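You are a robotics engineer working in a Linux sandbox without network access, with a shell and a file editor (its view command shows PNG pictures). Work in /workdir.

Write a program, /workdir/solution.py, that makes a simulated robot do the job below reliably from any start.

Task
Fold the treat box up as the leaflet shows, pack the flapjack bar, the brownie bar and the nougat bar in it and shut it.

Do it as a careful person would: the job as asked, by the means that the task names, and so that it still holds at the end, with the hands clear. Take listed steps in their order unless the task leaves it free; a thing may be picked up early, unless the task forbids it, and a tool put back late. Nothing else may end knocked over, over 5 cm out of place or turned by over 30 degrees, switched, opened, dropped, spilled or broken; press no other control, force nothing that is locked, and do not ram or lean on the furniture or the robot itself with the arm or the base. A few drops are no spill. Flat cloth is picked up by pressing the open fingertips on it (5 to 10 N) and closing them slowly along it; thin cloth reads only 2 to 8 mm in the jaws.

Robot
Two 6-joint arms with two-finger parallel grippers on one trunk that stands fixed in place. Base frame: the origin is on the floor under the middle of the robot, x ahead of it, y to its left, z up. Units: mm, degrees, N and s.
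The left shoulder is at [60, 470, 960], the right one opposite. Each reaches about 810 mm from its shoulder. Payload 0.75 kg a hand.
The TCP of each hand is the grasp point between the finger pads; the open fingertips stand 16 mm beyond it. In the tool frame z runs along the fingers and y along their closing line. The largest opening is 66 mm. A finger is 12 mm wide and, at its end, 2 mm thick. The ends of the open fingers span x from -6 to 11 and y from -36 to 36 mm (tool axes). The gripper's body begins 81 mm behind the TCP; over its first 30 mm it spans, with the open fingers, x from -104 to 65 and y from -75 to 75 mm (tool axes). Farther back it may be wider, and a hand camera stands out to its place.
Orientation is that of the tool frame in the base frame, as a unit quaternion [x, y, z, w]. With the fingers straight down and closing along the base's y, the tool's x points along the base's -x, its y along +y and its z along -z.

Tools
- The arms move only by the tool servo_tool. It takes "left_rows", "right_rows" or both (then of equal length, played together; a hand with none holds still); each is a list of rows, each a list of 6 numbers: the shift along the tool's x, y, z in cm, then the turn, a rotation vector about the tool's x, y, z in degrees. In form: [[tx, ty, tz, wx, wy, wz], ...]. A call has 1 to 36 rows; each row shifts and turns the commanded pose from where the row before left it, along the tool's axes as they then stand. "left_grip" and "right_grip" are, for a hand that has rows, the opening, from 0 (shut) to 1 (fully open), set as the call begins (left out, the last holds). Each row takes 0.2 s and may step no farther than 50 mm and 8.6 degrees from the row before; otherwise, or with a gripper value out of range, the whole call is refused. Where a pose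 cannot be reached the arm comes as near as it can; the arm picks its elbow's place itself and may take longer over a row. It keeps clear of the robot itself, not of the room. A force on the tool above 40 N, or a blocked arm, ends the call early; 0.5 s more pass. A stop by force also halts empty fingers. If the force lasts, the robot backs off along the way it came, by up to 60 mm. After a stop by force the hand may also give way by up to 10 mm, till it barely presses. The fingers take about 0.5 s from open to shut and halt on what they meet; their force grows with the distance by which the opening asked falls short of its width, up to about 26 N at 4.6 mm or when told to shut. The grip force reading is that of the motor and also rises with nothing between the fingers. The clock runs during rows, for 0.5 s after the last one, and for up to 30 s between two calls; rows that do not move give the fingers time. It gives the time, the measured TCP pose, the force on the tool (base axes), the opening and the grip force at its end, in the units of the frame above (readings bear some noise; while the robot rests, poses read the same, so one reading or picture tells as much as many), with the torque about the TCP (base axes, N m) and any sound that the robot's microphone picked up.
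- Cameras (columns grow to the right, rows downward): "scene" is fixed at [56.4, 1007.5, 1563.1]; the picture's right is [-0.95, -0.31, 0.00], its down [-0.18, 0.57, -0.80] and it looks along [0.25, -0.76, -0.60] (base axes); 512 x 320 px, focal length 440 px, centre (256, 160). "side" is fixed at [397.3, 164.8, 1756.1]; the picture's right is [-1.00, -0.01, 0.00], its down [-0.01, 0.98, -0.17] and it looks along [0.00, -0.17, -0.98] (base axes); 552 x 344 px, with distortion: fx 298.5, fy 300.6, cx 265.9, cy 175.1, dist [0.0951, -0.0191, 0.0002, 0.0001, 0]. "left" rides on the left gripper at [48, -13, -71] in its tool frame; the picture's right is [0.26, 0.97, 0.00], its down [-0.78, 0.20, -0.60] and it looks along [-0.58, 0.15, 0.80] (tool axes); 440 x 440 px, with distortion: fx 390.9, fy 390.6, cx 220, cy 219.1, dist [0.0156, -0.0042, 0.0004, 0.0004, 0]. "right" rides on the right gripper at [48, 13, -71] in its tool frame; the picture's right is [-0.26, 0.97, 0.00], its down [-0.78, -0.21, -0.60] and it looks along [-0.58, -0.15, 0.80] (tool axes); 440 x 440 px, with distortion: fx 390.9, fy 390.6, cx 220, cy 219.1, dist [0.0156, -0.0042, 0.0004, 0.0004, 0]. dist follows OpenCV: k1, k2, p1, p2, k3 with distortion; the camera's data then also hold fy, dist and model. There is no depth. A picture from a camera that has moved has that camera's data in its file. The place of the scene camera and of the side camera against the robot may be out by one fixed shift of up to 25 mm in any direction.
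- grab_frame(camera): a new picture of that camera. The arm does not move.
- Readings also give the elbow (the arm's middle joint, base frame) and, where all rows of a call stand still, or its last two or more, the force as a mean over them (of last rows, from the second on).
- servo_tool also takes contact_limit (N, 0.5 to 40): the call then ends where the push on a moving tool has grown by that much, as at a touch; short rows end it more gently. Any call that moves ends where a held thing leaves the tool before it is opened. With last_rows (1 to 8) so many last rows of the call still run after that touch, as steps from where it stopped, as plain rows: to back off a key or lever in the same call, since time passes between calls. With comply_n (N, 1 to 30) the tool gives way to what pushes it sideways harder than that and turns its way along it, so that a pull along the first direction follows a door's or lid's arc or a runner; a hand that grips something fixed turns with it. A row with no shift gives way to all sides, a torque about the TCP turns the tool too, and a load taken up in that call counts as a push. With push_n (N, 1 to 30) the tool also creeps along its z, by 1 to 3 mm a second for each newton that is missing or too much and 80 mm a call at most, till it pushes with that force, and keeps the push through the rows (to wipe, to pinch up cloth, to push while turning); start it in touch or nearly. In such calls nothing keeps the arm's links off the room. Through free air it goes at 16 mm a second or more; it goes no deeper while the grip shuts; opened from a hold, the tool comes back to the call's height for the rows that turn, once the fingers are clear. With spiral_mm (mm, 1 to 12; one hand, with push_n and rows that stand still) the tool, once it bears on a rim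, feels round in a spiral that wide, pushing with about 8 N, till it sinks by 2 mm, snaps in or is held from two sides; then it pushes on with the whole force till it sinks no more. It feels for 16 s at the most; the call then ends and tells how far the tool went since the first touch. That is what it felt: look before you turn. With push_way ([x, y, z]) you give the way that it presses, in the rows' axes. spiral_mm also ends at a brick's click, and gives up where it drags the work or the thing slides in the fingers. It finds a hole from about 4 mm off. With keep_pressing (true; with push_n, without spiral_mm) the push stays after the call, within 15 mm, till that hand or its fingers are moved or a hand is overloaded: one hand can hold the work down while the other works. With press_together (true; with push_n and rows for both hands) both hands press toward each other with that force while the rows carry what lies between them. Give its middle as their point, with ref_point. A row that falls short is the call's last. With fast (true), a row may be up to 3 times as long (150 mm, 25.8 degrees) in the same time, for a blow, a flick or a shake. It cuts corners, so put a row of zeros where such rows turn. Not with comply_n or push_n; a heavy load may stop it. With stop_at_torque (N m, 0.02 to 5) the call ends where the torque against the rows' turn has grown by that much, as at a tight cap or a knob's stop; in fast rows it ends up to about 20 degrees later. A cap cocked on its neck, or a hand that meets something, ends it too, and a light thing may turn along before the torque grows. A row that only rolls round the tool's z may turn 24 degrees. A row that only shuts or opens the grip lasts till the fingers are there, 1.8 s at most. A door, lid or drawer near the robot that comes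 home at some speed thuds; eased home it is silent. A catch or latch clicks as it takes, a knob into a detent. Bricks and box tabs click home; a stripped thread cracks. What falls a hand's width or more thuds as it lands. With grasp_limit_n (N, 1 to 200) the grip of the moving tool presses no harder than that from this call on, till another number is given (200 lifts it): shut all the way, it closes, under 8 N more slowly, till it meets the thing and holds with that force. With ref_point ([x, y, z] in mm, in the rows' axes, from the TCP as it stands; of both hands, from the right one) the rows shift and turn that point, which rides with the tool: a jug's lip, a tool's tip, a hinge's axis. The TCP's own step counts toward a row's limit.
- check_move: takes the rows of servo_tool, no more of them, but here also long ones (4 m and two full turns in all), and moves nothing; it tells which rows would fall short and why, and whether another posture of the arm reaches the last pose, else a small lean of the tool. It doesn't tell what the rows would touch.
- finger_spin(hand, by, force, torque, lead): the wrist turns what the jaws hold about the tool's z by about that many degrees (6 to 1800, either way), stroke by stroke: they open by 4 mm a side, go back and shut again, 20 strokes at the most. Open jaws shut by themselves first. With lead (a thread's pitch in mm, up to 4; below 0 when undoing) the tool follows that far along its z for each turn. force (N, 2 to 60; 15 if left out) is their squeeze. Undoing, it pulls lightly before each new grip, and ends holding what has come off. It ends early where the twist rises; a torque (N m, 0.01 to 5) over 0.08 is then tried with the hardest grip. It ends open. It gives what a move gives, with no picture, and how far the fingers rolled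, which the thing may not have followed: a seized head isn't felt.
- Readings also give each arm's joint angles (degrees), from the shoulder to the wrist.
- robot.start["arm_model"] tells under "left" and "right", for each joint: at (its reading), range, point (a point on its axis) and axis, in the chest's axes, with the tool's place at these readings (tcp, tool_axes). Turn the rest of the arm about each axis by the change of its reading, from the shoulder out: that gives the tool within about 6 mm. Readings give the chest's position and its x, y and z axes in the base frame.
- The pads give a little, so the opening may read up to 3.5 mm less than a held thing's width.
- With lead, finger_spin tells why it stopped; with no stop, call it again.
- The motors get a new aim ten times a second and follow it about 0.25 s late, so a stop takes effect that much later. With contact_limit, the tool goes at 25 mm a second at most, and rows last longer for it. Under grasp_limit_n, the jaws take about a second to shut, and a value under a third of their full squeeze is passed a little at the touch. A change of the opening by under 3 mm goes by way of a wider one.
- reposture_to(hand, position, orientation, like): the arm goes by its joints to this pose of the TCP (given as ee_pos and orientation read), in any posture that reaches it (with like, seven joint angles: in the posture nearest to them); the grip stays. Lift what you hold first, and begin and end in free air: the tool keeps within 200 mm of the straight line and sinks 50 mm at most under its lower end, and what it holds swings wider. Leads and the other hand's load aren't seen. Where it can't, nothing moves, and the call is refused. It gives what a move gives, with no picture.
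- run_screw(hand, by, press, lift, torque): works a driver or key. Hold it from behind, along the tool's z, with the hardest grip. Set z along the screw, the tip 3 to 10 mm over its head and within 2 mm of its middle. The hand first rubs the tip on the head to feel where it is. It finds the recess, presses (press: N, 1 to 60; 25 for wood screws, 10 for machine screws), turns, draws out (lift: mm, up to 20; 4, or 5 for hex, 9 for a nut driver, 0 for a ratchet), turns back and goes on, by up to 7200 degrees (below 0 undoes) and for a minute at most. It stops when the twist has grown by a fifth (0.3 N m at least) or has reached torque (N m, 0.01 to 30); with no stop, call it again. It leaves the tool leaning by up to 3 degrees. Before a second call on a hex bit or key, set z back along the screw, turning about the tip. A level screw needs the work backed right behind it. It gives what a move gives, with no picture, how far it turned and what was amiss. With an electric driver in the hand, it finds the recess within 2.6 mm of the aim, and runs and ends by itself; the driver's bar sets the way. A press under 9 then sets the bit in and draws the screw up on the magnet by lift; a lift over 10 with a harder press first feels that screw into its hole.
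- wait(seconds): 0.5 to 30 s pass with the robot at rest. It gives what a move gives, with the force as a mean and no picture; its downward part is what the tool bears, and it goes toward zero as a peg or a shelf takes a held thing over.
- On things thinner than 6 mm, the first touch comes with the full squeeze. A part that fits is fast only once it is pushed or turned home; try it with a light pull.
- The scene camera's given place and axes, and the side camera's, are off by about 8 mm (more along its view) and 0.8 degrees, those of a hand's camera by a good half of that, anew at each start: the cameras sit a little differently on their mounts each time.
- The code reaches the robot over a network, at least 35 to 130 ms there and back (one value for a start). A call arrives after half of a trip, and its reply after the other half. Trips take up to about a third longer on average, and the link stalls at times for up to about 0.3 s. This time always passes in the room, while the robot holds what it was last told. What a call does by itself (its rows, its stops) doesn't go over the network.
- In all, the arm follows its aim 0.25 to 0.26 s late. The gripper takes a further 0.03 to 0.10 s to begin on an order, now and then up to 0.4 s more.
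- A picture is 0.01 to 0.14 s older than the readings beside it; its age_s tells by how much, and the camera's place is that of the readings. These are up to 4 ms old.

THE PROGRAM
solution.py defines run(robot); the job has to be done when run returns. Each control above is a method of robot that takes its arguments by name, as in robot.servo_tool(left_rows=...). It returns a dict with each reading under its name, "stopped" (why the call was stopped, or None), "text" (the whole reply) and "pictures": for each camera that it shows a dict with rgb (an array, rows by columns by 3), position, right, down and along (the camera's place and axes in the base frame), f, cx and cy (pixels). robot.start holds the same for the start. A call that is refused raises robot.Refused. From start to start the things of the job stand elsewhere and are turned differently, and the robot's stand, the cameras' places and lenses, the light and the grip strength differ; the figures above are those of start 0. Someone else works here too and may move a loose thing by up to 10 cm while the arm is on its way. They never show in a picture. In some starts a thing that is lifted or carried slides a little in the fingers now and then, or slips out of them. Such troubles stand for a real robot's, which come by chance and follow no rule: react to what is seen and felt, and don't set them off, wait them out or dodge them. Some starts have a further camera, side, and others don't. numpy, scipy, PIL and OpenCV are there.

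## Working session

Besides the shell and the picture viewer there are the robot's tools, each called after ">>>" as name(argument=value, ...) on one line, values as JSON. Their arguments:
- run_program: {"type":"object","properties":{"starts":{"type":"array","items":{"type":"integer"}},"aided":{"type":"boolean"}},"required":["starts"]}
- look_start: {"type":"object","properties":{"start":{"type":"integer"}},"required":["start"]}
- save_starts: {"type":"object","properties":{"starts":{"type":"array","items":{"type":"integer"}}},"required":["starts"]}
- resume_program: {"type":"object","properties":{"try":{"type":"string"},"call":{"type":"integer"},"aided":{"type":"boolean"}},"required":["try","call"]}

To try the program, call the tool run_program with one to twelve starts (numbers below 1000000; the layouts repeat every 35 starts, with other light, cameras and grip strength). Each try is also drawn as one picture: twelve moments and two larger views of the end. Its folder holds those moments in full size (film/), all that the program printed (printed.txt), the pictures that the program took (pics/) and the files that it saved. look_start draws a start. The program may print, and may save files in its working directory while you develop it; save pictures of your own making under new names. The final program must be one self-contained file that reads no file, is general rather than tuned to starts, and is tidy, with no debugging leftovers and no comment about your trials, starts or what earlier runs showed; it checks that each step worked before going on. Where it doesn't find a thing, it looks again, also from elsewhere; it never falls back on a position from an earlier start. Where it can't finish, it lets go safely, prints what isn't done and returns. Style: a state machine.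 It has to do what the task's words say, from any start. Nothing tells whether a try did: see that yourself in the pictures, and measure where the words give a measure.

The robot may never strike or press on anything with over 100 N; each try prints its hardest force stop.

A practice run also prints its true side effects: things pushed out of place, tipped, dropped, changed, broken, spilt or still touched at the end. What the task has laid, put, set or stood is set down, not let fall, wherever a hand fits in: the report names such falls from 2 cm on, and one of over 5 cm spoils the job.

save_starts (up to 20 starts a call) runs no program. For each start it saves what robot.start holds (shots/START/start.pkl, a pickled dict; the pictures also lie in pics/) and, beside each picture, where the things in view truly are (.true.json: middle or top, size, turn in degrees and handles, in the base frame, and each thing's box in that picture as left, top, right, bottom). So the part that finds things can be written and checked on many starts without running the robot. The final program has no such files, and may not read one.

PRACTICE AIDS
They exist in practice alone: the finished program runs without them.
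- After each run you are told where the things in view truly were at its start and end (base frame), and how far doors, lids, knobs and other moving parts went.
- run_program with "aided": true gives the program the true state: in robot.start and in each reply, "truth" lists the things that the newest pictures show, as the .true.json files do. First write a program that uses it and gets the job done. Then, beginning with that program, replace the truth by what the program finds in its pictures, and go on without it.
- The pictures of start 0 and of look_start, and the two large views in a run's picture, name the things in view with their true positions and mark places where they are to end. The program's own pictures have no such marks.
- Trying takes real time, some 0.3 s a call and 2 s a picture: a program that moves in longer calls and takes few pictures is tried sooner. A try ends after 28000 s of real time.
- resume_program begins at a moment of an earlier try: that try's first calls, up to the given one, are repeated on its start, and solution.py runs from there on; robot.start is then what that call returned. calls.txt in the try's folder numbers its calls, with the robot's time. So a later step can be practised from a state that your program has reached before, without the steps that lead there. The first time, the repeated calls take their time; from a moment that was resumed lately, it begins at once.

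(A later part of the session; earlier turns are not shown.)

```bash
cd /workdir && ls && wc -l src/*.py && cat src/kin.py
```

```text
geo_avg.py
mont.py
mosaic.py
o.sh
pics
runs
shots
solution.py
src
start0
t1.py
t10.py
t11.py
t12.py
t13.py
t14.py
t15.py
t16.py
t17.py
t18.py
t2.py
t3.py
t4.py
t5.py
t6.py
t7.py
t8.py
t9.py
tmp
vz.py
   31 src/bars.py
   96 src/boxmodel.py
   34 src/dev0.py
   64 src/dev1.py
   68 src/dev2.py
  101 src/ears.py
  178 src/edges.py
  156 src/eyes.py
  146 src/fold.py
   66 src/front.py
  119 src/kin.py
  104 src/lid.py
  172 src/motion.py
  139 src/picture.py
  161 src/rig.py
 1635 total
from collections import namedtuple
from itertools import product

import numpy as np
import cv2
from scipy.spatial.distance import cdist
from scipy.spatial.transform import Rotation as Rot

# ---------------------------------------------------------------- geometry

def rot_x(deg):
    c, s = np.cos(np.radians(deg)), np.sin(np.radians(deg))
    return np.array([[1, 0, 0], [0, c, -s], [0, s, c]])


def rot_y(deg):
    c, s = np.cos(np.radians(deg)), np.sin(np.radians(deg))
    return np.array([[c, 0, s], [0, 1, 0], [-s, 0, c]])


def rot_z(deg):
    c, s = np.cos(np.radians(deg)), np.sin(np.radians(deg))
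    return np.array([[c, -s, 0], [s, c, 0], [0, 0, 1]])


def rot_vec(deg3):
    return cv2.Rodrigues(np.radians(np.asarray(deg3, float)))[0]


def vec_of(R):
    return np.degrees(Rot.from_matrix(R).as_rotvec())


def unit(v):
    v = np.asarray(v, float)
    return v / max(np.linalg.norm(v), 1e-12)


def frame(p=(0, 0, 0), R=None):
    T = np.eye(4)
    T[:3, 3] = p
    if R is not None:
        T[:3, :3] = R
    return T


def inverse(T):
    return frame(-T[:3, :3].T @ T[:3, 3], T[:3, :3].T)


def apply(T, pts):
    return np.asarray(pts, float) @ T[:3, :3].T + T[:3, 3]


def wrap(deg):
    return (deg + 180.0) % 360.0 - 180.0


def blend(A, B, s):
    turn = vec_of(A[:3, :3].T @ B[:3, :3])
    return frame(A[:3, 3] + s * (B[:3, 3] - A[:3, 3]), A[:3, :3] @ rot_vec(s * turn))


def gap_between(A, B):
    return np.linalg.norm(A[:3, 3] - B[:3, 3]), np.linalg.norm(vec_of(A[:3, :3].T @ B[:3, :3]))


# ---------------------------------------------------------------- kinematics

UPPER_ARM = np.array([59.55, 0.0, 300.0])
FOREARM = 300.0
HAND = 199.74
JOINT_LOW = np.array([-175.0, -104.0, 2.0, -175.0, -105.0, -175.0])
JOINT_HIGH = np.array([175.0, 70.0, 178.0, 175.0, 126.0, 175.0])
JOINT_SIGN = {'left': np.array([-1, 1, 1, -1, 1, -1.0]), 'right': np.ones(6)}
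SHOULDER = {'left': np.array([60.0, 470.0, 960.0]), 'right': np.array([60.0, -470.0, 960.0])}


def read_joints(reply, hand):
    return np.delete(np.array(reply[hand + '_joint angles'], float), 2) * JOINT_SIGN[hand]


def arm_chain(shoulder, q):
    """The tool frame, and a point on and the direction of each joint's axis."""
    R0 = rot_z(q[0])
    R1 = R0 @ rot_y(q[1])
    elbow = shoulder + R1 @ UPPER_ARM
    R2 = R1 @ rot_y(q[2] - 90)
    wrist = elbow + R2[:, 0] * FOREARM
    R3 = R2 @ rot_x(q[3])
    R4 = R3 @ rot_y(q[4])
    tool = frame(wrist + R4[:, 0] * HAND, R4 @ rot_x(q[5]) @ rot_y(90))
    points = np.array([shoulder, shoulder, elbow, wrist, wrist, wrist])
    axes = np.array([R0[:, 2], R0[:, 1], R0[:, 1], R2[:, 0], R3[:, 1], R4[:, 0]])
    return tool, points, axes


def arm_joints(shoulder, T, near=None):
    """Joint angles for a tool frame (elbow up), or None where it is out of reach."""
    w = T[:3, 3] - HAND * T[:3, 2] - shoulder
    reach, upper = np.linalg.norm(w), np.linalg.norm(UPPER_ARM)
    if reach > upper + FOREARM - 1e-3:
        return None
    offset = np.degrees(np.arctan2(UPPER_ARM[0], UPPER_ARM[2]))
    at_shoulder = np.degrees(np.arccos((upper ** 2 + reach ** 2 - FOREARM ** 2) / (2 * upper * reach)))
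    at_elbow = np.degrees(np.arccos((upper ** 2 + FOREARM ** 2 - reach ** 2) / (2 * upper * FOREARM)))
    q0 = np.degrees(np.arctan2(w[1], w[0]))
    q1 = np.degrees(np.arctan2(np.hypot(w[0], w[1]), w[2])) - at_shoulder - offset
    q2 = 180 - at_elbow + offset
    W = (rot_z(q0) @ rot_y(q1 + q2 - 90)).T @ T[:3, :3] @ rot_y(-90)
    q4 = np.degrees(np.arccos(np.clip(W[0, 0], -1, 1)))
    q3 = np.degrees(np.arctan2(W[1, 0], -W[2, 0]))
    q5 = np.degrees(np.arctan2(W[0, 1], W[0, 2]))
    q = np.array([q0, q1, q2, q3, q4, q5])
    if near is not None:
        other = np.array([q0, q1, q2, wrap(q3 + 180), -q4, wrap(q5 + 180)])
        if np.abs(other - near).sum() < np.abs(q - near).sum():
            return other
    return q
```

```bash
cd /workdir && cat src/motion.py src/boxmodel.py
```

```text
from kin import *

# ---------------------------------------------------------------- arms

TABLE = 740.0
FULL_GAP = 66.0
TIP = np.array([3.5, 0.0, 16.4])                              # between the fingertips, tool frame
STIFFNESS = np.array([86.0, 305.0, 300.0, 80.0, 88.0, 20.0])  # N m per radian
FIRM = 28.0                                                   # N, as read: well short of the robot's stop
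NO_FORCE = (0.0, 0.0, 0.0)


class Trouble(Exception):
    """A step cannot go on as planned."""


def gravity_load(tool, points, axes):
    """Torque (N m) that the arm's own weight puts on each joint."""
    masses = [(2, 0.8, points[2]), (3, 0.6, (points[2] + points[3]) / 2), (6, 0.9, (points[3] + tool[:3, 3]) / 2)]
    return sum(-0.00981 * kg * np.cross(axes, place - points)[:, 2] * (np.arange(6) < joints)
               for joints, kg, place in masses)


class Arm:
    """One soft arm: its readings, its commanded pose and what has been learnt of its errors."""

    def __init__(self, name, reply):
        self.name = name
        self.shoulder = SHOULDER[name]
        self.errors = np.zeros(15)      # shoulder shift, joint offsets, camera shift, camera turn
        self.lag = np.array([0.2, 0.72, 0.48, 0.13, 0.1, 0.33])   # degrees that a joint trails its aim
        self.sag = np.array([0.0, 0.13, 0.15, 0.2, 0.2, 0.0])     # degrees per N m of the arm's weight
        self.doubt = np.diag(np.r_[np.zeros(6), 0.05, 0.1, 0.14, 0.05, 0.05, 0.05, 0, 0.03, 0.05, 0.15, 0.15, 0] ** 2)
        self.read(reply)
        self.restart()

    def read(self, reply):
        q = read_joints(reply, self.name)
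        tool, points, axes = arm_chain(self.shoulder, q)
        miss = np.array(reply[self.name + '_ee_pos']) - tool[:3, 3]
        J = np.radians(np.cross(axes[:3], tool[:3, 3] - points[:3])).T
        q[:3] += 0.6 * np.linalg.solve(J.T @ J + np.eye(3), J.T @ miss)
        self.q = q
        self.gap = reply[self.name + '_finger_gap']
        self.squeeze = reply[self.name + '_grip_force']
        self.felt = np.array(reply[self.name + '_ft_force'])

    def restart(self, sunk=1.0):
        """Guess the commanded pose from the readings and the share of its sag by which the arm has sunk."""
        self.aim = self.q - sunk * self.sag * gravity_load(*arm_chain(self.shoulder, self.q))
        self.commanded = arm_chain(self.shoulder, self.aim)[0]
        self.pivot = self.commanded[:3, 3].copy()
        self.doubt[:6], self.doubt[:, :6] = 0, 0
        self.doubt[:6, :6] = np.diag([3.0, 3.0, 4.0, 0.5, 0.5, 0.5]) ** 2
        self.goal, self.goal_q = self.pose, self.q.copy()
        self.way, self.force, self.trim = np.zeros(6), np.zeros(3), np.zeros(3)

    def chain(self, q, errors=None):
        """Where the arm truly is at these readings."""
        errors = self.errors if errors is None else errors
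        return arm_chain(self.shoulder + errors[:3], q + errors[3:9])

    @property
    def pose(self):
        return self.chain(self.q)[0]

    @property
    def firm(self):
        """The present push, with its downward part set right by what is felt."""
        return np.r_[self.force[:2], np.clip(self.force[2] + 0.8 * (self.felt[2] - FIRM), -44, -18)]

    def joints_for(self, T):
        """The readings at which the tool truly is at T, or None."""
        q = arm_joints(self.shoulder + self.errors[:3], T)
        if q is None:
            return None
        q = q - self.errors[3:9]
        q[5] = wrap(q[5])
        return None if (q < JOINT_LOW).any() or (q > JOINT_HIGH).any() else q

    def rows_to(self, T, force):
        """Rows that bring the tool to T while its tips press with that force."""
        q = self.joints_for(frame(self.trim) @ T)
        if q is None:
            raise Trouble('the %s arm cannot reach %s' % (self.name, np.round(T[:3, 3])))
        self.way = np.clip(self.way + (q - self.goal_q) / 0.05, -1, 1)
        self.goal, self.goal_q, self.force = T, q, np.asarray(force, float)
        tool, points, axes = arm_chain(self.shoulder, q)
        torque = np.cross(axes, apply(tool, TIP) - points) @ self.force / 1000
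        self.aim = q + np.degrees(torque / STIFFNESS) + self.lag * self.way - self.sag * gravity_load(tool, points, axes)
        begin = self.commanded
        target = arm_chain(self.shoulder, np.clip(self.aim, JOINT_LOW + 0.3, JOINT_HIGH - 0.3))[0]
        far, turn = gap_between(begin, target)
        parts, rows = int(max(far / 49, turn / 8.5)) + 1, []
        for i in range(parts):
            there = blend(begin, target, (i + 1) / parts)
            step = inverse(self.commanded) @ there
            self.commanded = there
            rows.append([float(v) for v in np.r_[step[:3, 3] / 10, vec_of(step[:3, :3])]])
        return rows

    def learn(self):
        """After a move through free air: refine the commanded pose, the joints' lag and their sag.

        Tells whether the arm was where it was expected.
        """
        tool, points, axes = arm_chain(self.shoulder, self.q)
        J = np.r_[np.radians(np.cross(axes, tool[:3, 3] - points)).T, axes.T]
        carried = np.eye(6)
        carried[:3, 3:] = np.radians(np.cross(np.eye(3), tool[:3, 3] - self.pivot)).T
        H = np.c_[carried, -J * self.way, J * gravity_load(tool, points, axes)]
        miss = J @ (self.q - self.goal_q)
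        noise = np.diag([1.0, 1.0, 1.0, 0.4, 0.4, 0.4]) ** 2
        expected = miss @ np.linalg.solve(H @ self.doubt @ H.T + noise, miss) < 60
        if not expected:
            self.pivot, H[:, :6] = tool[:3, 3], np.eye(6)
            self.doubt[:6, :6] += 400 * noise
        gain = np.linalg.solve(H @ self.doubt @ H.T + noise, H @ self.doubt).T
        change = gain @ miss
        self.doubt -= gain @ H @ self.doubt
        self.doubt[:6, :6] += np.diag([0.1, 0.1, 0.1, 0.01, 0.01, 0.01]) ** 2
        self.commanded = frame(self.pivot + change[:3], rot_vec(change[3:6])) @ frame(-self.pivot) @ self.commanded
        self.lag += change[6:12]
        self.sag += change[12:]
        return expected


# ---------------------------------------------------------------- the hand's shape

def hand_axes(along, closing):
    """The tool's axes with the fingers pointing along one direction and closing along another."""
    z = unit(along)
    y = unit(np.asarray(closing, float) - z * np.dot(closing, z))
    return np.array([np.cross(y, z), y, z]).T


def leaning(heading, lean, roll):
    """The tool's axes with the fingers pointing down and toward a heading; with no roll the camera is on top."""
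    return rot_z(heading) @ rot_y(-lean) @ rot_x(180) @ rot_z(roll)


def finger_corners(side, gap, back=0.0):
    """Corners (tool frame) of a finger's section so far behind its tip."""
    return np.array([[x, side * (gap / 2 + y), TIP[2] - back]
                     for x in (-1.3 - 0.38 * back, 8.4 + 0.3 * back) for y in (0.096 * back, 2.5 + 0.42 * back)])


def finger_room(T, gap, points):
    """How far the nearest of some points is from the fingers."""
    x, y, z = apply(inverse(T), points).T
    back, out = TIP[2] - z, np.abs(y) - gap / 2
    return np.max([-back, back - 97, -1.3 - 0.38 * back - x, x - 8.4 - 0.3 * back,
                   0.096 * back - out, out - 2.5 - 0.42 * back], axis=0).min(initial=100)


def tip_pose(place, R, side=0, gap=0.0):
    """The tool pose with the lowest corner of a fingertip (side 0: of both) at the height of a place, right over it."""
    corners = np.concatenate([finger_corners(s, gap) for s in ((side,) if side else (1, -1))]) @ R.T
    middle = R @ (TIP + [0, side * gap / 2, 0])
    return frame(np.asarray(place, float) - [middle[0], middle[1], corners[:, 2].min()], R)


HAND_BALLS = np.array([[0, 57, -99, 18], [0, -57, -99, 18], [0, 25, -103, 24], [0, -25, -103, 24],
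                       [-80, 0, -105, 27], [-45, 0, -115, 24], [50, 13, -82, 17], [50, -13, -82, 17],
                       [0, 0, -140, 36], [0, 0, -175, 34]], float)


def arm_balls(arm, q):
    """Balls (centre and radius) that hold the hand, but for its fingertips, and the forearm."""
    tool, points, _ = arm.chain(q)
    forearm = points[3] + np.linspace(0, 1, 7)[:, None] * (points[2] - points[3])
    return np.c_[np.r_[apply(tool, HAND_BALLS[:, :3]), forearm], np.r_[HAND_BALLS[:, 3], np.full(7, 34.0)]]
from motion import *

# ---------------------------------------------------------------- the box
# Box frame: origin in the middle of the base's card, x toward the right side, y toward the lid.

CARD = 3.0


def mirrored(outline):
    return [(-x, y) for x, y in outline[::-1]]


def both_halves(half):
    return half + mirrored(half)


def box_panels():
    """For each panel of the flat blank: its parent, its hinge (x toward the parent) and its outline."""
    panels = {'base': (None, (0, 0), 0, both_halves([(96.5, -86.6), (96.5, 86.6)])),
              'front wall': ('base', (0, -86.6), 90, both_halves([(98, -134.6), (98, -86.6)])),
              'wall top': ('front wall', (0, -134.6), 90, both_halves([(93.7, -141.4), (93.7, -134.6)])),
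              'inner wall': ('wall top', (0, -141.4), 90, both_halves(
                  [(35.3, -187.5), (37, -190.5), (69, -190.5), (70.7, -187.5), (90.7, -187.5), (93.3, -141.4)])),
              'back wall': ('base', (0, 86.6), -90, both_halves([(96.5, 86.6), (96.5, 134.7)])),
              'lid': ('back wall', (0, 134.7), -90, both_halves([(91.9, 134.7), (91.9, 297.7)])),
              'lid flap': ('lid', (0, 297.7), -90, both_halves([(88, 297.7), (77, 337.5)]))}
    for hand, s in (('right', 1), ('left', -1)):
        for name, parent, (x, y), heading, outline in (
                ('side', 'base', (96.5, 0), 90 + 90 * s, [(96.5, -84), (144.7, -84), (144.7, 84), (96.5, 84)]),
                ('front ear', hand + ' side', (121.2, -83.2), 90,
                 [(99.7, -143.2), (132.7, -143.2), (142.7, -123.2), (142.7, -83.2), (99.7, -83.2)]),
                ('back ear', hand + ' side', (121.2, 83.2), -90,
                 [(99.7, 83.2), (142.7, 83.2), (142.7, 118.3), (132.7, 138.3), (99.7, 138.3)]),
                ('lid wing', 'lid', (91.9, 230), 90 + 90 * s,
                 [(91.9, 141), (98.5, 142.5), (110, 149.5), (122, 166), (132, 186), (132, 275), (91.9, 291)])):
            panels[hand + ' ' + name] = (parent, (s * x, y), heading, outline if s > 0 else mirrored(outline))
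    return {name: Panel(parent, frame([*hinge, 0], rot_z(heading)), np.c_[np.array(outline, float), np.zeros(len(outline))])
            for name, (parent, hinge, heading, outline) in panels.items()}


Panel = namedtuple('Panel', 'parent hinge outline')
PANELS = box_panels()
CREASES = list(PANELS)[1:]


def panel_frames(pose, angles):
    """For each panel, the frame that takes its flat outline to where it is."""
    frames = {'base': pose}
    for name in CREASES:
        parent, hinge, _ = PANELS[name]
        frames[name] = frames[parent] @ hinge @ frame(R=rot_y(angles[name])) @ inverse(hinge)
    return frames


def carried_by(name):
    return [name] + [panel for child in CREASES if PANELS[child].parent == name for panel in carried_by(child)]


def panel_length(name):
    return -apply(inverse(PANELS[name].hinge), PANELS[name].outline)[:, 0].min()


def spread_points(outline, step=15.0):
    """Points along an outline and along smaller copies of it."""
    rings = [outline.mean(0) + share * (outline - outline.mean(0)) for share in (1, 0.66, 0.33)]
    return np.concatenate([np.linspace(a, b, int(np.linalg.norm(b - a) / step) + 1, endpoint=False)
                           for ring in rings for a, b in zip(ring, np.roll(ring, -1, 0))])


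PANEL_POINTS = {name: spread_points(panel.outline) for name, panel in PANELS.items()}


class Box:
    """Where the box is thought to lie and how far each crease is folded."""

    def __init__(self):
        self.place = np.zeros(3)        # x, y and turn
        self.angles = dict.fromkeys(CREASES, 0.0)

    def but(self, place, angles=()):
        other = Box()
        other.place, other.angles = np.array(place, float), {**self.angles, **dict(angles)}
        return other

    @property
    def pose(self):
        return frame([self.place[0], self.place[1], TABLE + CARD / 2], rot_z(self.place[2]))

    def hinge(self, name):
        return panel_frames(self.pose, self.angles)[PANELS[name].parent] @ PANELS[name].hinge

    def raised_points(self, **changes):
        """Points on the panels that are off the table."""
        frames = panel_frames(self.pose, {**self.angles, **changes})
        points = np.concatenate([apply(frames[name], PANEL_POINTS[name]) for name in PANELS])
        return points[points[:, 2] > TABLE + 12]
```

```bash
cd /workdir && cat src/rig.py src/fold.py
```

```text
from boxmodel import *

# ---------------------------------------------------------------- moving

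CRUISE = TABLE + 95.0       # height of the fingertips on the way from place to place
NOTHING = np.zeros((0, 4))


def lifted(T, by):
    return frame([0, 0, by]) @ T


def as_balls(points, radius=2.0):
    return np.c_[points, np.full(len(points), radius)]


def swept(arm, poses):
    """The room that an arm takes up in a run of poses."""
    return np.concatenate([arm_balls(arm, arm.joints_for(T)) for T in poses]) + [0, 0, 0, 8]


class Rig:
    """Both arms, and what they have to keep clear of."""

    def __init__(self, robot):
        self.robot = robot
        self.left, self.right = self.arms = [Arm(name, robot.start) for name in ('left', 'right')]
        self.leaflet = np.zeros((0, 3))     # points on the leaflet's face
        self.sounds = ''

    def other(self, arm):
        return self.right if arm is self.left else self.left

    def take(self, reply):
        for arm in self.arms:
            arm.read(reply)
        self.slipped = 'held thing' in (reply['stopped'] or '')
        self.sounds += ''.join(line for line in reply['text'].splitlines() if line.startswith('heard'))

    def wait(self, seconds):
        before = [arm.pose for arm in self.arms]
        self.take(self.robot.wait(seconds=float(seconds)))
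        for arm, pose in zip(self.arms, before):
            if gap_between(pose, arm.pose)[0] > 5:
                arm.restart(0.4)

    def play(self, runs, **options):
        """Take each arm through its run of poses and forces, a row each. Tells whether there was no stop."""
        for arm, run in runs.items():
            if any(arm.joints_for(frame(arm.trim) @ T) is None for T, _ in run):
                raise Trouble('the %s arm cannot reach %s' % (arm.name, np.round(run[-1][0][:3, 3])))
        rows = {arm: [row for T, force in run for row in arm.rows_to(T, force)] for arm, run in runs.items()}
        count = max(map(len, rows.values()))
        for i in range(0, count, 36):
            reply = self.robot.servo_tool(**options, **{
                arm.name + '_rows': (rows[arm] + [[0.0] * 6] * count)[i:min(i + 36, count)] for arm in runs})
            self.take(reply)
            if reply['stopped']:
                for arm in self.arms:
                    arm.restart()
                return False
        return True

    def move(self, arm, *targets, step=25.0, turn=7.0, force=NO_FORCE, still=0, gap=None, **options):
        """Go in straight lines through the targets, the push of the fingertips changing to the force given."""
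        poses, last = [], arm.goal
        for T in targets:
            far, angle = gap_between(last, T)
            parts = int(max(far / step, angle / turn) - 1e-6) + 1
            poses += [blend(last, T, (i + 1) / parts) for i in range(parts)]
            last = T
        change = np.asarray(force, float) - arm.force
        ramp = int(np.linalg.norm(change) / 8) + 1
        poses += [last] * (max(ramp - len(poses), 0) + still)
        if gap is not None:
            options[arm.name + '_grip'] = float(np.clip(gap / FULL_GAP, 0, 1))
        return self.play({arm: [(T, arm.force + change * min(1, (i + 1) / ramp)) for i, T in enumerate(poses)]}, **options)

    def work(self, arm, *targets, **options):
        """A move that goes on where card slides in the jaws. Such a stop also ends the other hand's push."""
        other = self.other(arm)
        pose, force = other.goal, other.force
        for _ in range(3):
            if self.move(arm, *targets, **options):
                return True
            if not self.slipped or (force.any() and not self.move(other, pose, force=force)):
                break
            targets = targets[-1:]
        return False

    def settle(self, arm, within=0.8):
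        """In free air: work off what the tool lacks of its goal."""
        for _ in range(3):
            lack = apply(arm.goal, TIP) - apply(arm.pose, TIP)
            if not within < np.linalg.norm(lack) < 10:
                return
            arm.trim = arm.trim + 0.8 * lack
            self.move(arm)

    def room(self, arm, q, obstacles):
        """How far the hand and forearm keep from the table, the stand, the leaflet and further obstacles (balls)."""
        balls = arm_balls(arm, q)
        others = np.r_[as_balls(self.leaflet, 10), obstacles]
        gaps = np.c_[balls[:, 2] - TABLE - CARD, np.hypot(np.maximum(balls[:, 0] - 200, 0), np.maximum(balls[:, 2] - 835, 0)),
                     cdist(balls[:, :3], others[:, :3]) - others[:, 3]]
        return (gaps.min(1) - balls[:, 3]).min()

    def strain(self, arm, poses, obstacles=NOTHING):
        """How near a run of poses comes to the arm's limits and to obstacles: 0 is easy, inf is impossible."""
        worst, last = 0.0, None
        for T in poses:
            q = arm.joints_for(T)
            if q is None or (last is not None and np.abs(q - last).max() > 100):
                return np.inf
            margins = [(67 - q[1]) / 8, (q[2] - 22) / 15, (q[4] - 10) / 20, (122 - q[4]) / 10,
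                       (150 - abs(q[3])) / 40, (170 - abs(q[5])) / 25]
            if min(margins) >= 0:
                margins.append(self.room(arm, q, obstacles) / 15)
            if min(margins) < 0:
                return np.inf
            worst, last = max(worst, (np.maximum(1 - np.array(margins), 0) ** 2).sum()), q
        return worst

    def easiest(self, arm, ways, obstacles=NOTHING):
        """Of some ways (cost, poses), the poses of the one that suits the arm best."""
        best, least = None, np.inf
        for cost, poses in sorted(ways, key=lambda way: way[0]):
            if cost >= least:
                break
            cost += self.strain(arm, [lifted(poses[0], max(CRUISE - poses[0][2, 3] + 15, 0)), *poses], obstacles)
            if cost < least:
                best, least = poses, cost
        if best is None:
            raise Trouble('the %s arm finds no posture for its move' % arm.name)
        return best

    def travel(self, arm, T, gap=None, height=CRUISE):
        """Go up, across by the joints and down to T."""
        arm.trim = np.zeros(3)
        ends = [lifted(X, max(height - apply(X, TIP)[2], 0)) for X in (arm.goal, T)]
        begin, end = [arm.joints_for(X) for X in ends]
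        if begin is None or end is None:
            raise Trouble('the %s arm has no way to %s' % (arm.name, np.round(T[:3, 3])))
        parts = int(np.max(np.abs(end - begin) / [4, 5, 5, 7, 7, 7])) + 1
        way = [arm.chain(begin + (end - begin) * (i + 1) / parts)[0] for i in range(parts)]
        way = [lifted(X, max(height - apply(X, TIP)[2], 0)) for X in way]
        if gap_between(arm.goal, ends[0])[0] > 20:
            self.move(arm, ends[0])
            if not arm.learn():
                self.note('UNEXPECTED up %s %s' % (arm.q - arm.goal_q, arm.q), arm)
        if not self.move(arm, ends[0], *way, T, step=45, turn=8, gap=gap):
            raise Trouble('the %s arm met something on its way' % arm.name)
        if not arm.learn():
            self.note('UNEXPECTED %s %s' % (arm.q - arm.goal_q, arm.q), arm)
            self.move(arm, T)

    def park(self, arm, height=CRUISE):
        side = np.sign(arm.shoulder[1])
        rest = arm.chain(np.array([-side * 12.0, 5, 85, 0, 75, 0]))[0]
        if gap_between(arm.goal, rest)[0] > 30:
            self.travel(arm, rest, FULL_GAP, height)
from eyes import *

# ---------------------------------------------------------------- folding a crease with one hand

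LEVEL = -2.5                # the lean with one fingertip on the card and the other on the table
MOST_LEAN = 50.0
FLAT = 6.0
SLIDING = 40.0              # a panel this steep to the closing line slides along the finger
SET_TIME = 5.0


def springs_back_to(angle):
    return 0.62 * (angle - 8.7)


def overfold_for(angle):
    return angle / 0.62 + 8.7


class Crease:
    """A hand astride a crease that lies on the table.

    One fingertip (the anchor) presses on the card beside the crease. The other takes the panel
    along as the hand leans over the anchor and closes.
    """

    def __init__(self, arm, hinge, length, along, side, tilts, most_lean=MOST_LEAN):
        self.arm, self.length, self.side, self.tilts, self.along, self.most_lean = arm, length, side, tilts, along, most_lean
        self.hinge = hinge @ frame([0, along, 0])

    def pose(self, anchor, lean, gap, height=0.0):
        tilt = np.interp(lean, [10, self.most_lean], self.tilts)
        R = rot_y(lean) @ rot_x(tilt) @ hand_axes([0, 0, -1], [self.side, 0, 0])
        return self.hinge @ tip_pose([anchor, 0, CARD / 2 + height], R, self.side, gap)

    def anchor_now(self):
        return apply(inverse(self.hinge) @ self.arm.pose, TIP + [0, self.side * self.arm.gap / 2, 0])

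    def lean_now(self):
        across = self.side * (inverse(self.hinge) @ self.arm.pose)[:3, 1]
        return np.degrees(np.arctan2(-across[2], across[0]))

    def seen_from_anchor(self, anchor, lean, angle):
        """For points on the panel's outer face: how far across the jaws and how far up the fingers they lie."""
        face = np.c_[-np.linspace(0, self.length, 50), np.zeros(50), np.full(50, -CARD / 2)] @ rot_y(angle).T
        local = (face - [anchor, 0, CARD / 2 + 2.5 * np.sin(np.radians(max(lean, 0)))]) @ rot_y(lean)
        return -local[:, 0], local[:, 2]

    def gap_for(self, anchor, lean, angle):
        across, depth = self.seen_from_anchor(anchor, lean, angle)
        return (across - 0.096 * depth)[depth >= min(0, depth.max())].max()

    def lean_for(self, anchor, angle, depth):
        """The lean at which the panel's edge lies so far up the fingers."""
        across, height = [v[-1] for v in self.seen_from_anchor(anchor, 0, angle)]
        return np.degrees(np.arccos(np.clip(depth / np.hypot(across, height), -1, 1)) - np.arctan2(across, height))


def choose_crease(rig, hinge, length, spots, anchor, leans, obstacles=NOTHING):
    """The arm, the spot along the hinge and the tilt of the hand that suit best."""
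    tilts = (0, 10, -10, 20, -20, 30, -30)
    options = sorted(product(tilts, tilts, spots, rig.arms, (1, -1)), key=lambda o: o[0] ** 2 + (o[1] - o[0]) ** 2)
    best, least = None, np.inf
    for first, last, along, arm, side in options:
        cost = (first ** 2 + (last - first) ** 2) / 600
        if cost >= least:
            break
        crease = Crease(arm, hinge, length, along, side, (first, last), leans[-1])
        poses = [crease.pose(anchor, lean, 60 - 0.8 * lean) for lean in leans]
        cost += rig.strain(arm, [lifted(poses[0], CRUISE - TABLE)] + poses, obstacles)
        if cost < least:
            cost += abs(arm.joints_for(poses[0])[5]) / 2000 + abs(along) / 2000
        if cost < least:
            best, least = crease, cost
    if best is None:
        raise Trouble('no hand can get astride the crease')
    return best


def plan_stroke(crease, angle, top):
    """Where the anchor goes, and the stages (panel's angle, lean, gap) of a stroke."""
    anchor = min(FULL_GAP - 4.5 - crease.length * np.cos(np.radians(min(angle, 90))), 38)
    least = LEVEL if angle < FLAT else 0.0
    depth = min(crease.seen_from_anchor(anchor, least, angle)[1][-1], max(crease.length - 0.7 * anchor - 5, 10))
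    lean = least if angle < SLIDING else np.clip(crease.lean_for(anchor, angle, depth + 3), 0, angle - SLIDING)
    while lean > 1 and crease.gap_for(anchor, lean, angle) > FULL_GAP - 5:
        lean -= 1
    stages = [(angle, lean, crease.gap_for(anchor, lean, angle))]
    if angle < SLIDING:
        depth = crease.seen_from_anchor(anchor, lean, angle)[1][-1]
        while lean < (32 if least < 0 else crease.most_lean - 3) and angle < 100:
            angle += 4.0
            lean = max(lean, crease.lean_for(anchor, angle, depth))
            stages.append((angle, lean, crease.gap_for(anchor, lean, angle)))
    else:
        for angle in np.linspace(angle, top, int((top - angle) / 11) + 2)[1:]:
            most = min(lean + 16, crease.most_lean, max(angle - SLIDING - 15, lean))
            lean = np.clip(crease.lean_for(anchor, angle, depth), lean, most)
            stages.append((angle, lean, crease.gap_for(anchor, lean, angle)))
    return anchor, stages


def fold_stroke(rig, crease, angle, top):
    """Fold a panel on from the angle it has, and hold it there so that the crease sets.

    A low panel's edge is wedged against the finger, so a light squeeze takes it along as far as the hand
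    leans. A steep one slides along the finger and follows the closing jaws up to the top.
    """
    arm = crease.arm
    anchor, stages = plan_stroke(crease, angle, top)
    _, lean, snug = stages[0]
    wide = min(snug + 9, FULL_GAP)
    begin = crease.pose(anchor - 1, lean, wide)
    rig.travel(arm, begin @ frame([0, 0, -12 - crease.length * np.sin(np.radians(min(angle, 90)))]), wide)
    rig.settle(arm)
    going = rig.move(arm, begin, step=10) and rig.move(arm, crease.pose(anchor, lean, wide), force=crease.hinge[:3, :3] @ (3, 0, -24))
    rig.note(('stage', crease, angle, lean, wide), arm)
    going = going and rig.move(arm, force=arm.firm) and rig.move(arm, force=arm.firm)
    passed = stages[:1]
    rig.note(('stage', crease, angle, lean, wide), arm)
    if angle < SLIDING:
        shut = stages[-1][2] - 10
        going = going and rig.move(arm, crease.pose(anchor, lean, snug - 1), force=arm.force, gap=shut, grasp_limit_n=9, still=4)
        rig.note('shut %.1f lean %.1f' % (snug, crease.lean_now()), arm)
        easing = [(angle, lean + by, snug) for by in (0, 0, 0.3, 0.7, 1.4)]
        going = going and rig.move(arm, *[crease.pose(anchor, lean, gap - 2) for _, lean, gap in easing + stages[1:]],
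                                   force=arm.firm, turn=4, gap=shut, grasp_limit_n=np.interp(angle, (FLAT, 20), (13, 9)))
        passed = stages[::-5][::-1]
    else:
        for reached, lean, gap in stages[1:]:
            if going:
                going = rig.work(arm, crease.pose(anchor, lean, gap), force=arm.firm, gap=gap, turn=4, grasp_limit_n=200)
                passed.append((reached, lean, gap))
                rig.note(('stage', crease, reached, lean, gap), arm)
    rig.note('top %.0f %.0f %.1f' % passed[-1], arm)
    if going:
        rig.wait(SET_TIME)
        rig.note('held', arm)
        rig.move(arm, force=(0, 0, -8))
    for reached, lean, gap in passed[-2::-1 - (angle >= SLIDING)] or passed:
        gap = min(gap + 8, FULL_GAP)
        rig.move(arm, crease.pose(anchor, lean, gap), force=(0, 0, -5), gap=gap, turn=7, grasp_limit_n=200)
        if reached < springs_back_to(passed[-1][0]):
            break
    rig.move(arm, arm.goal, arm.goal @ frame([0, 0, -50]))
    rig.note('released', arm)
```

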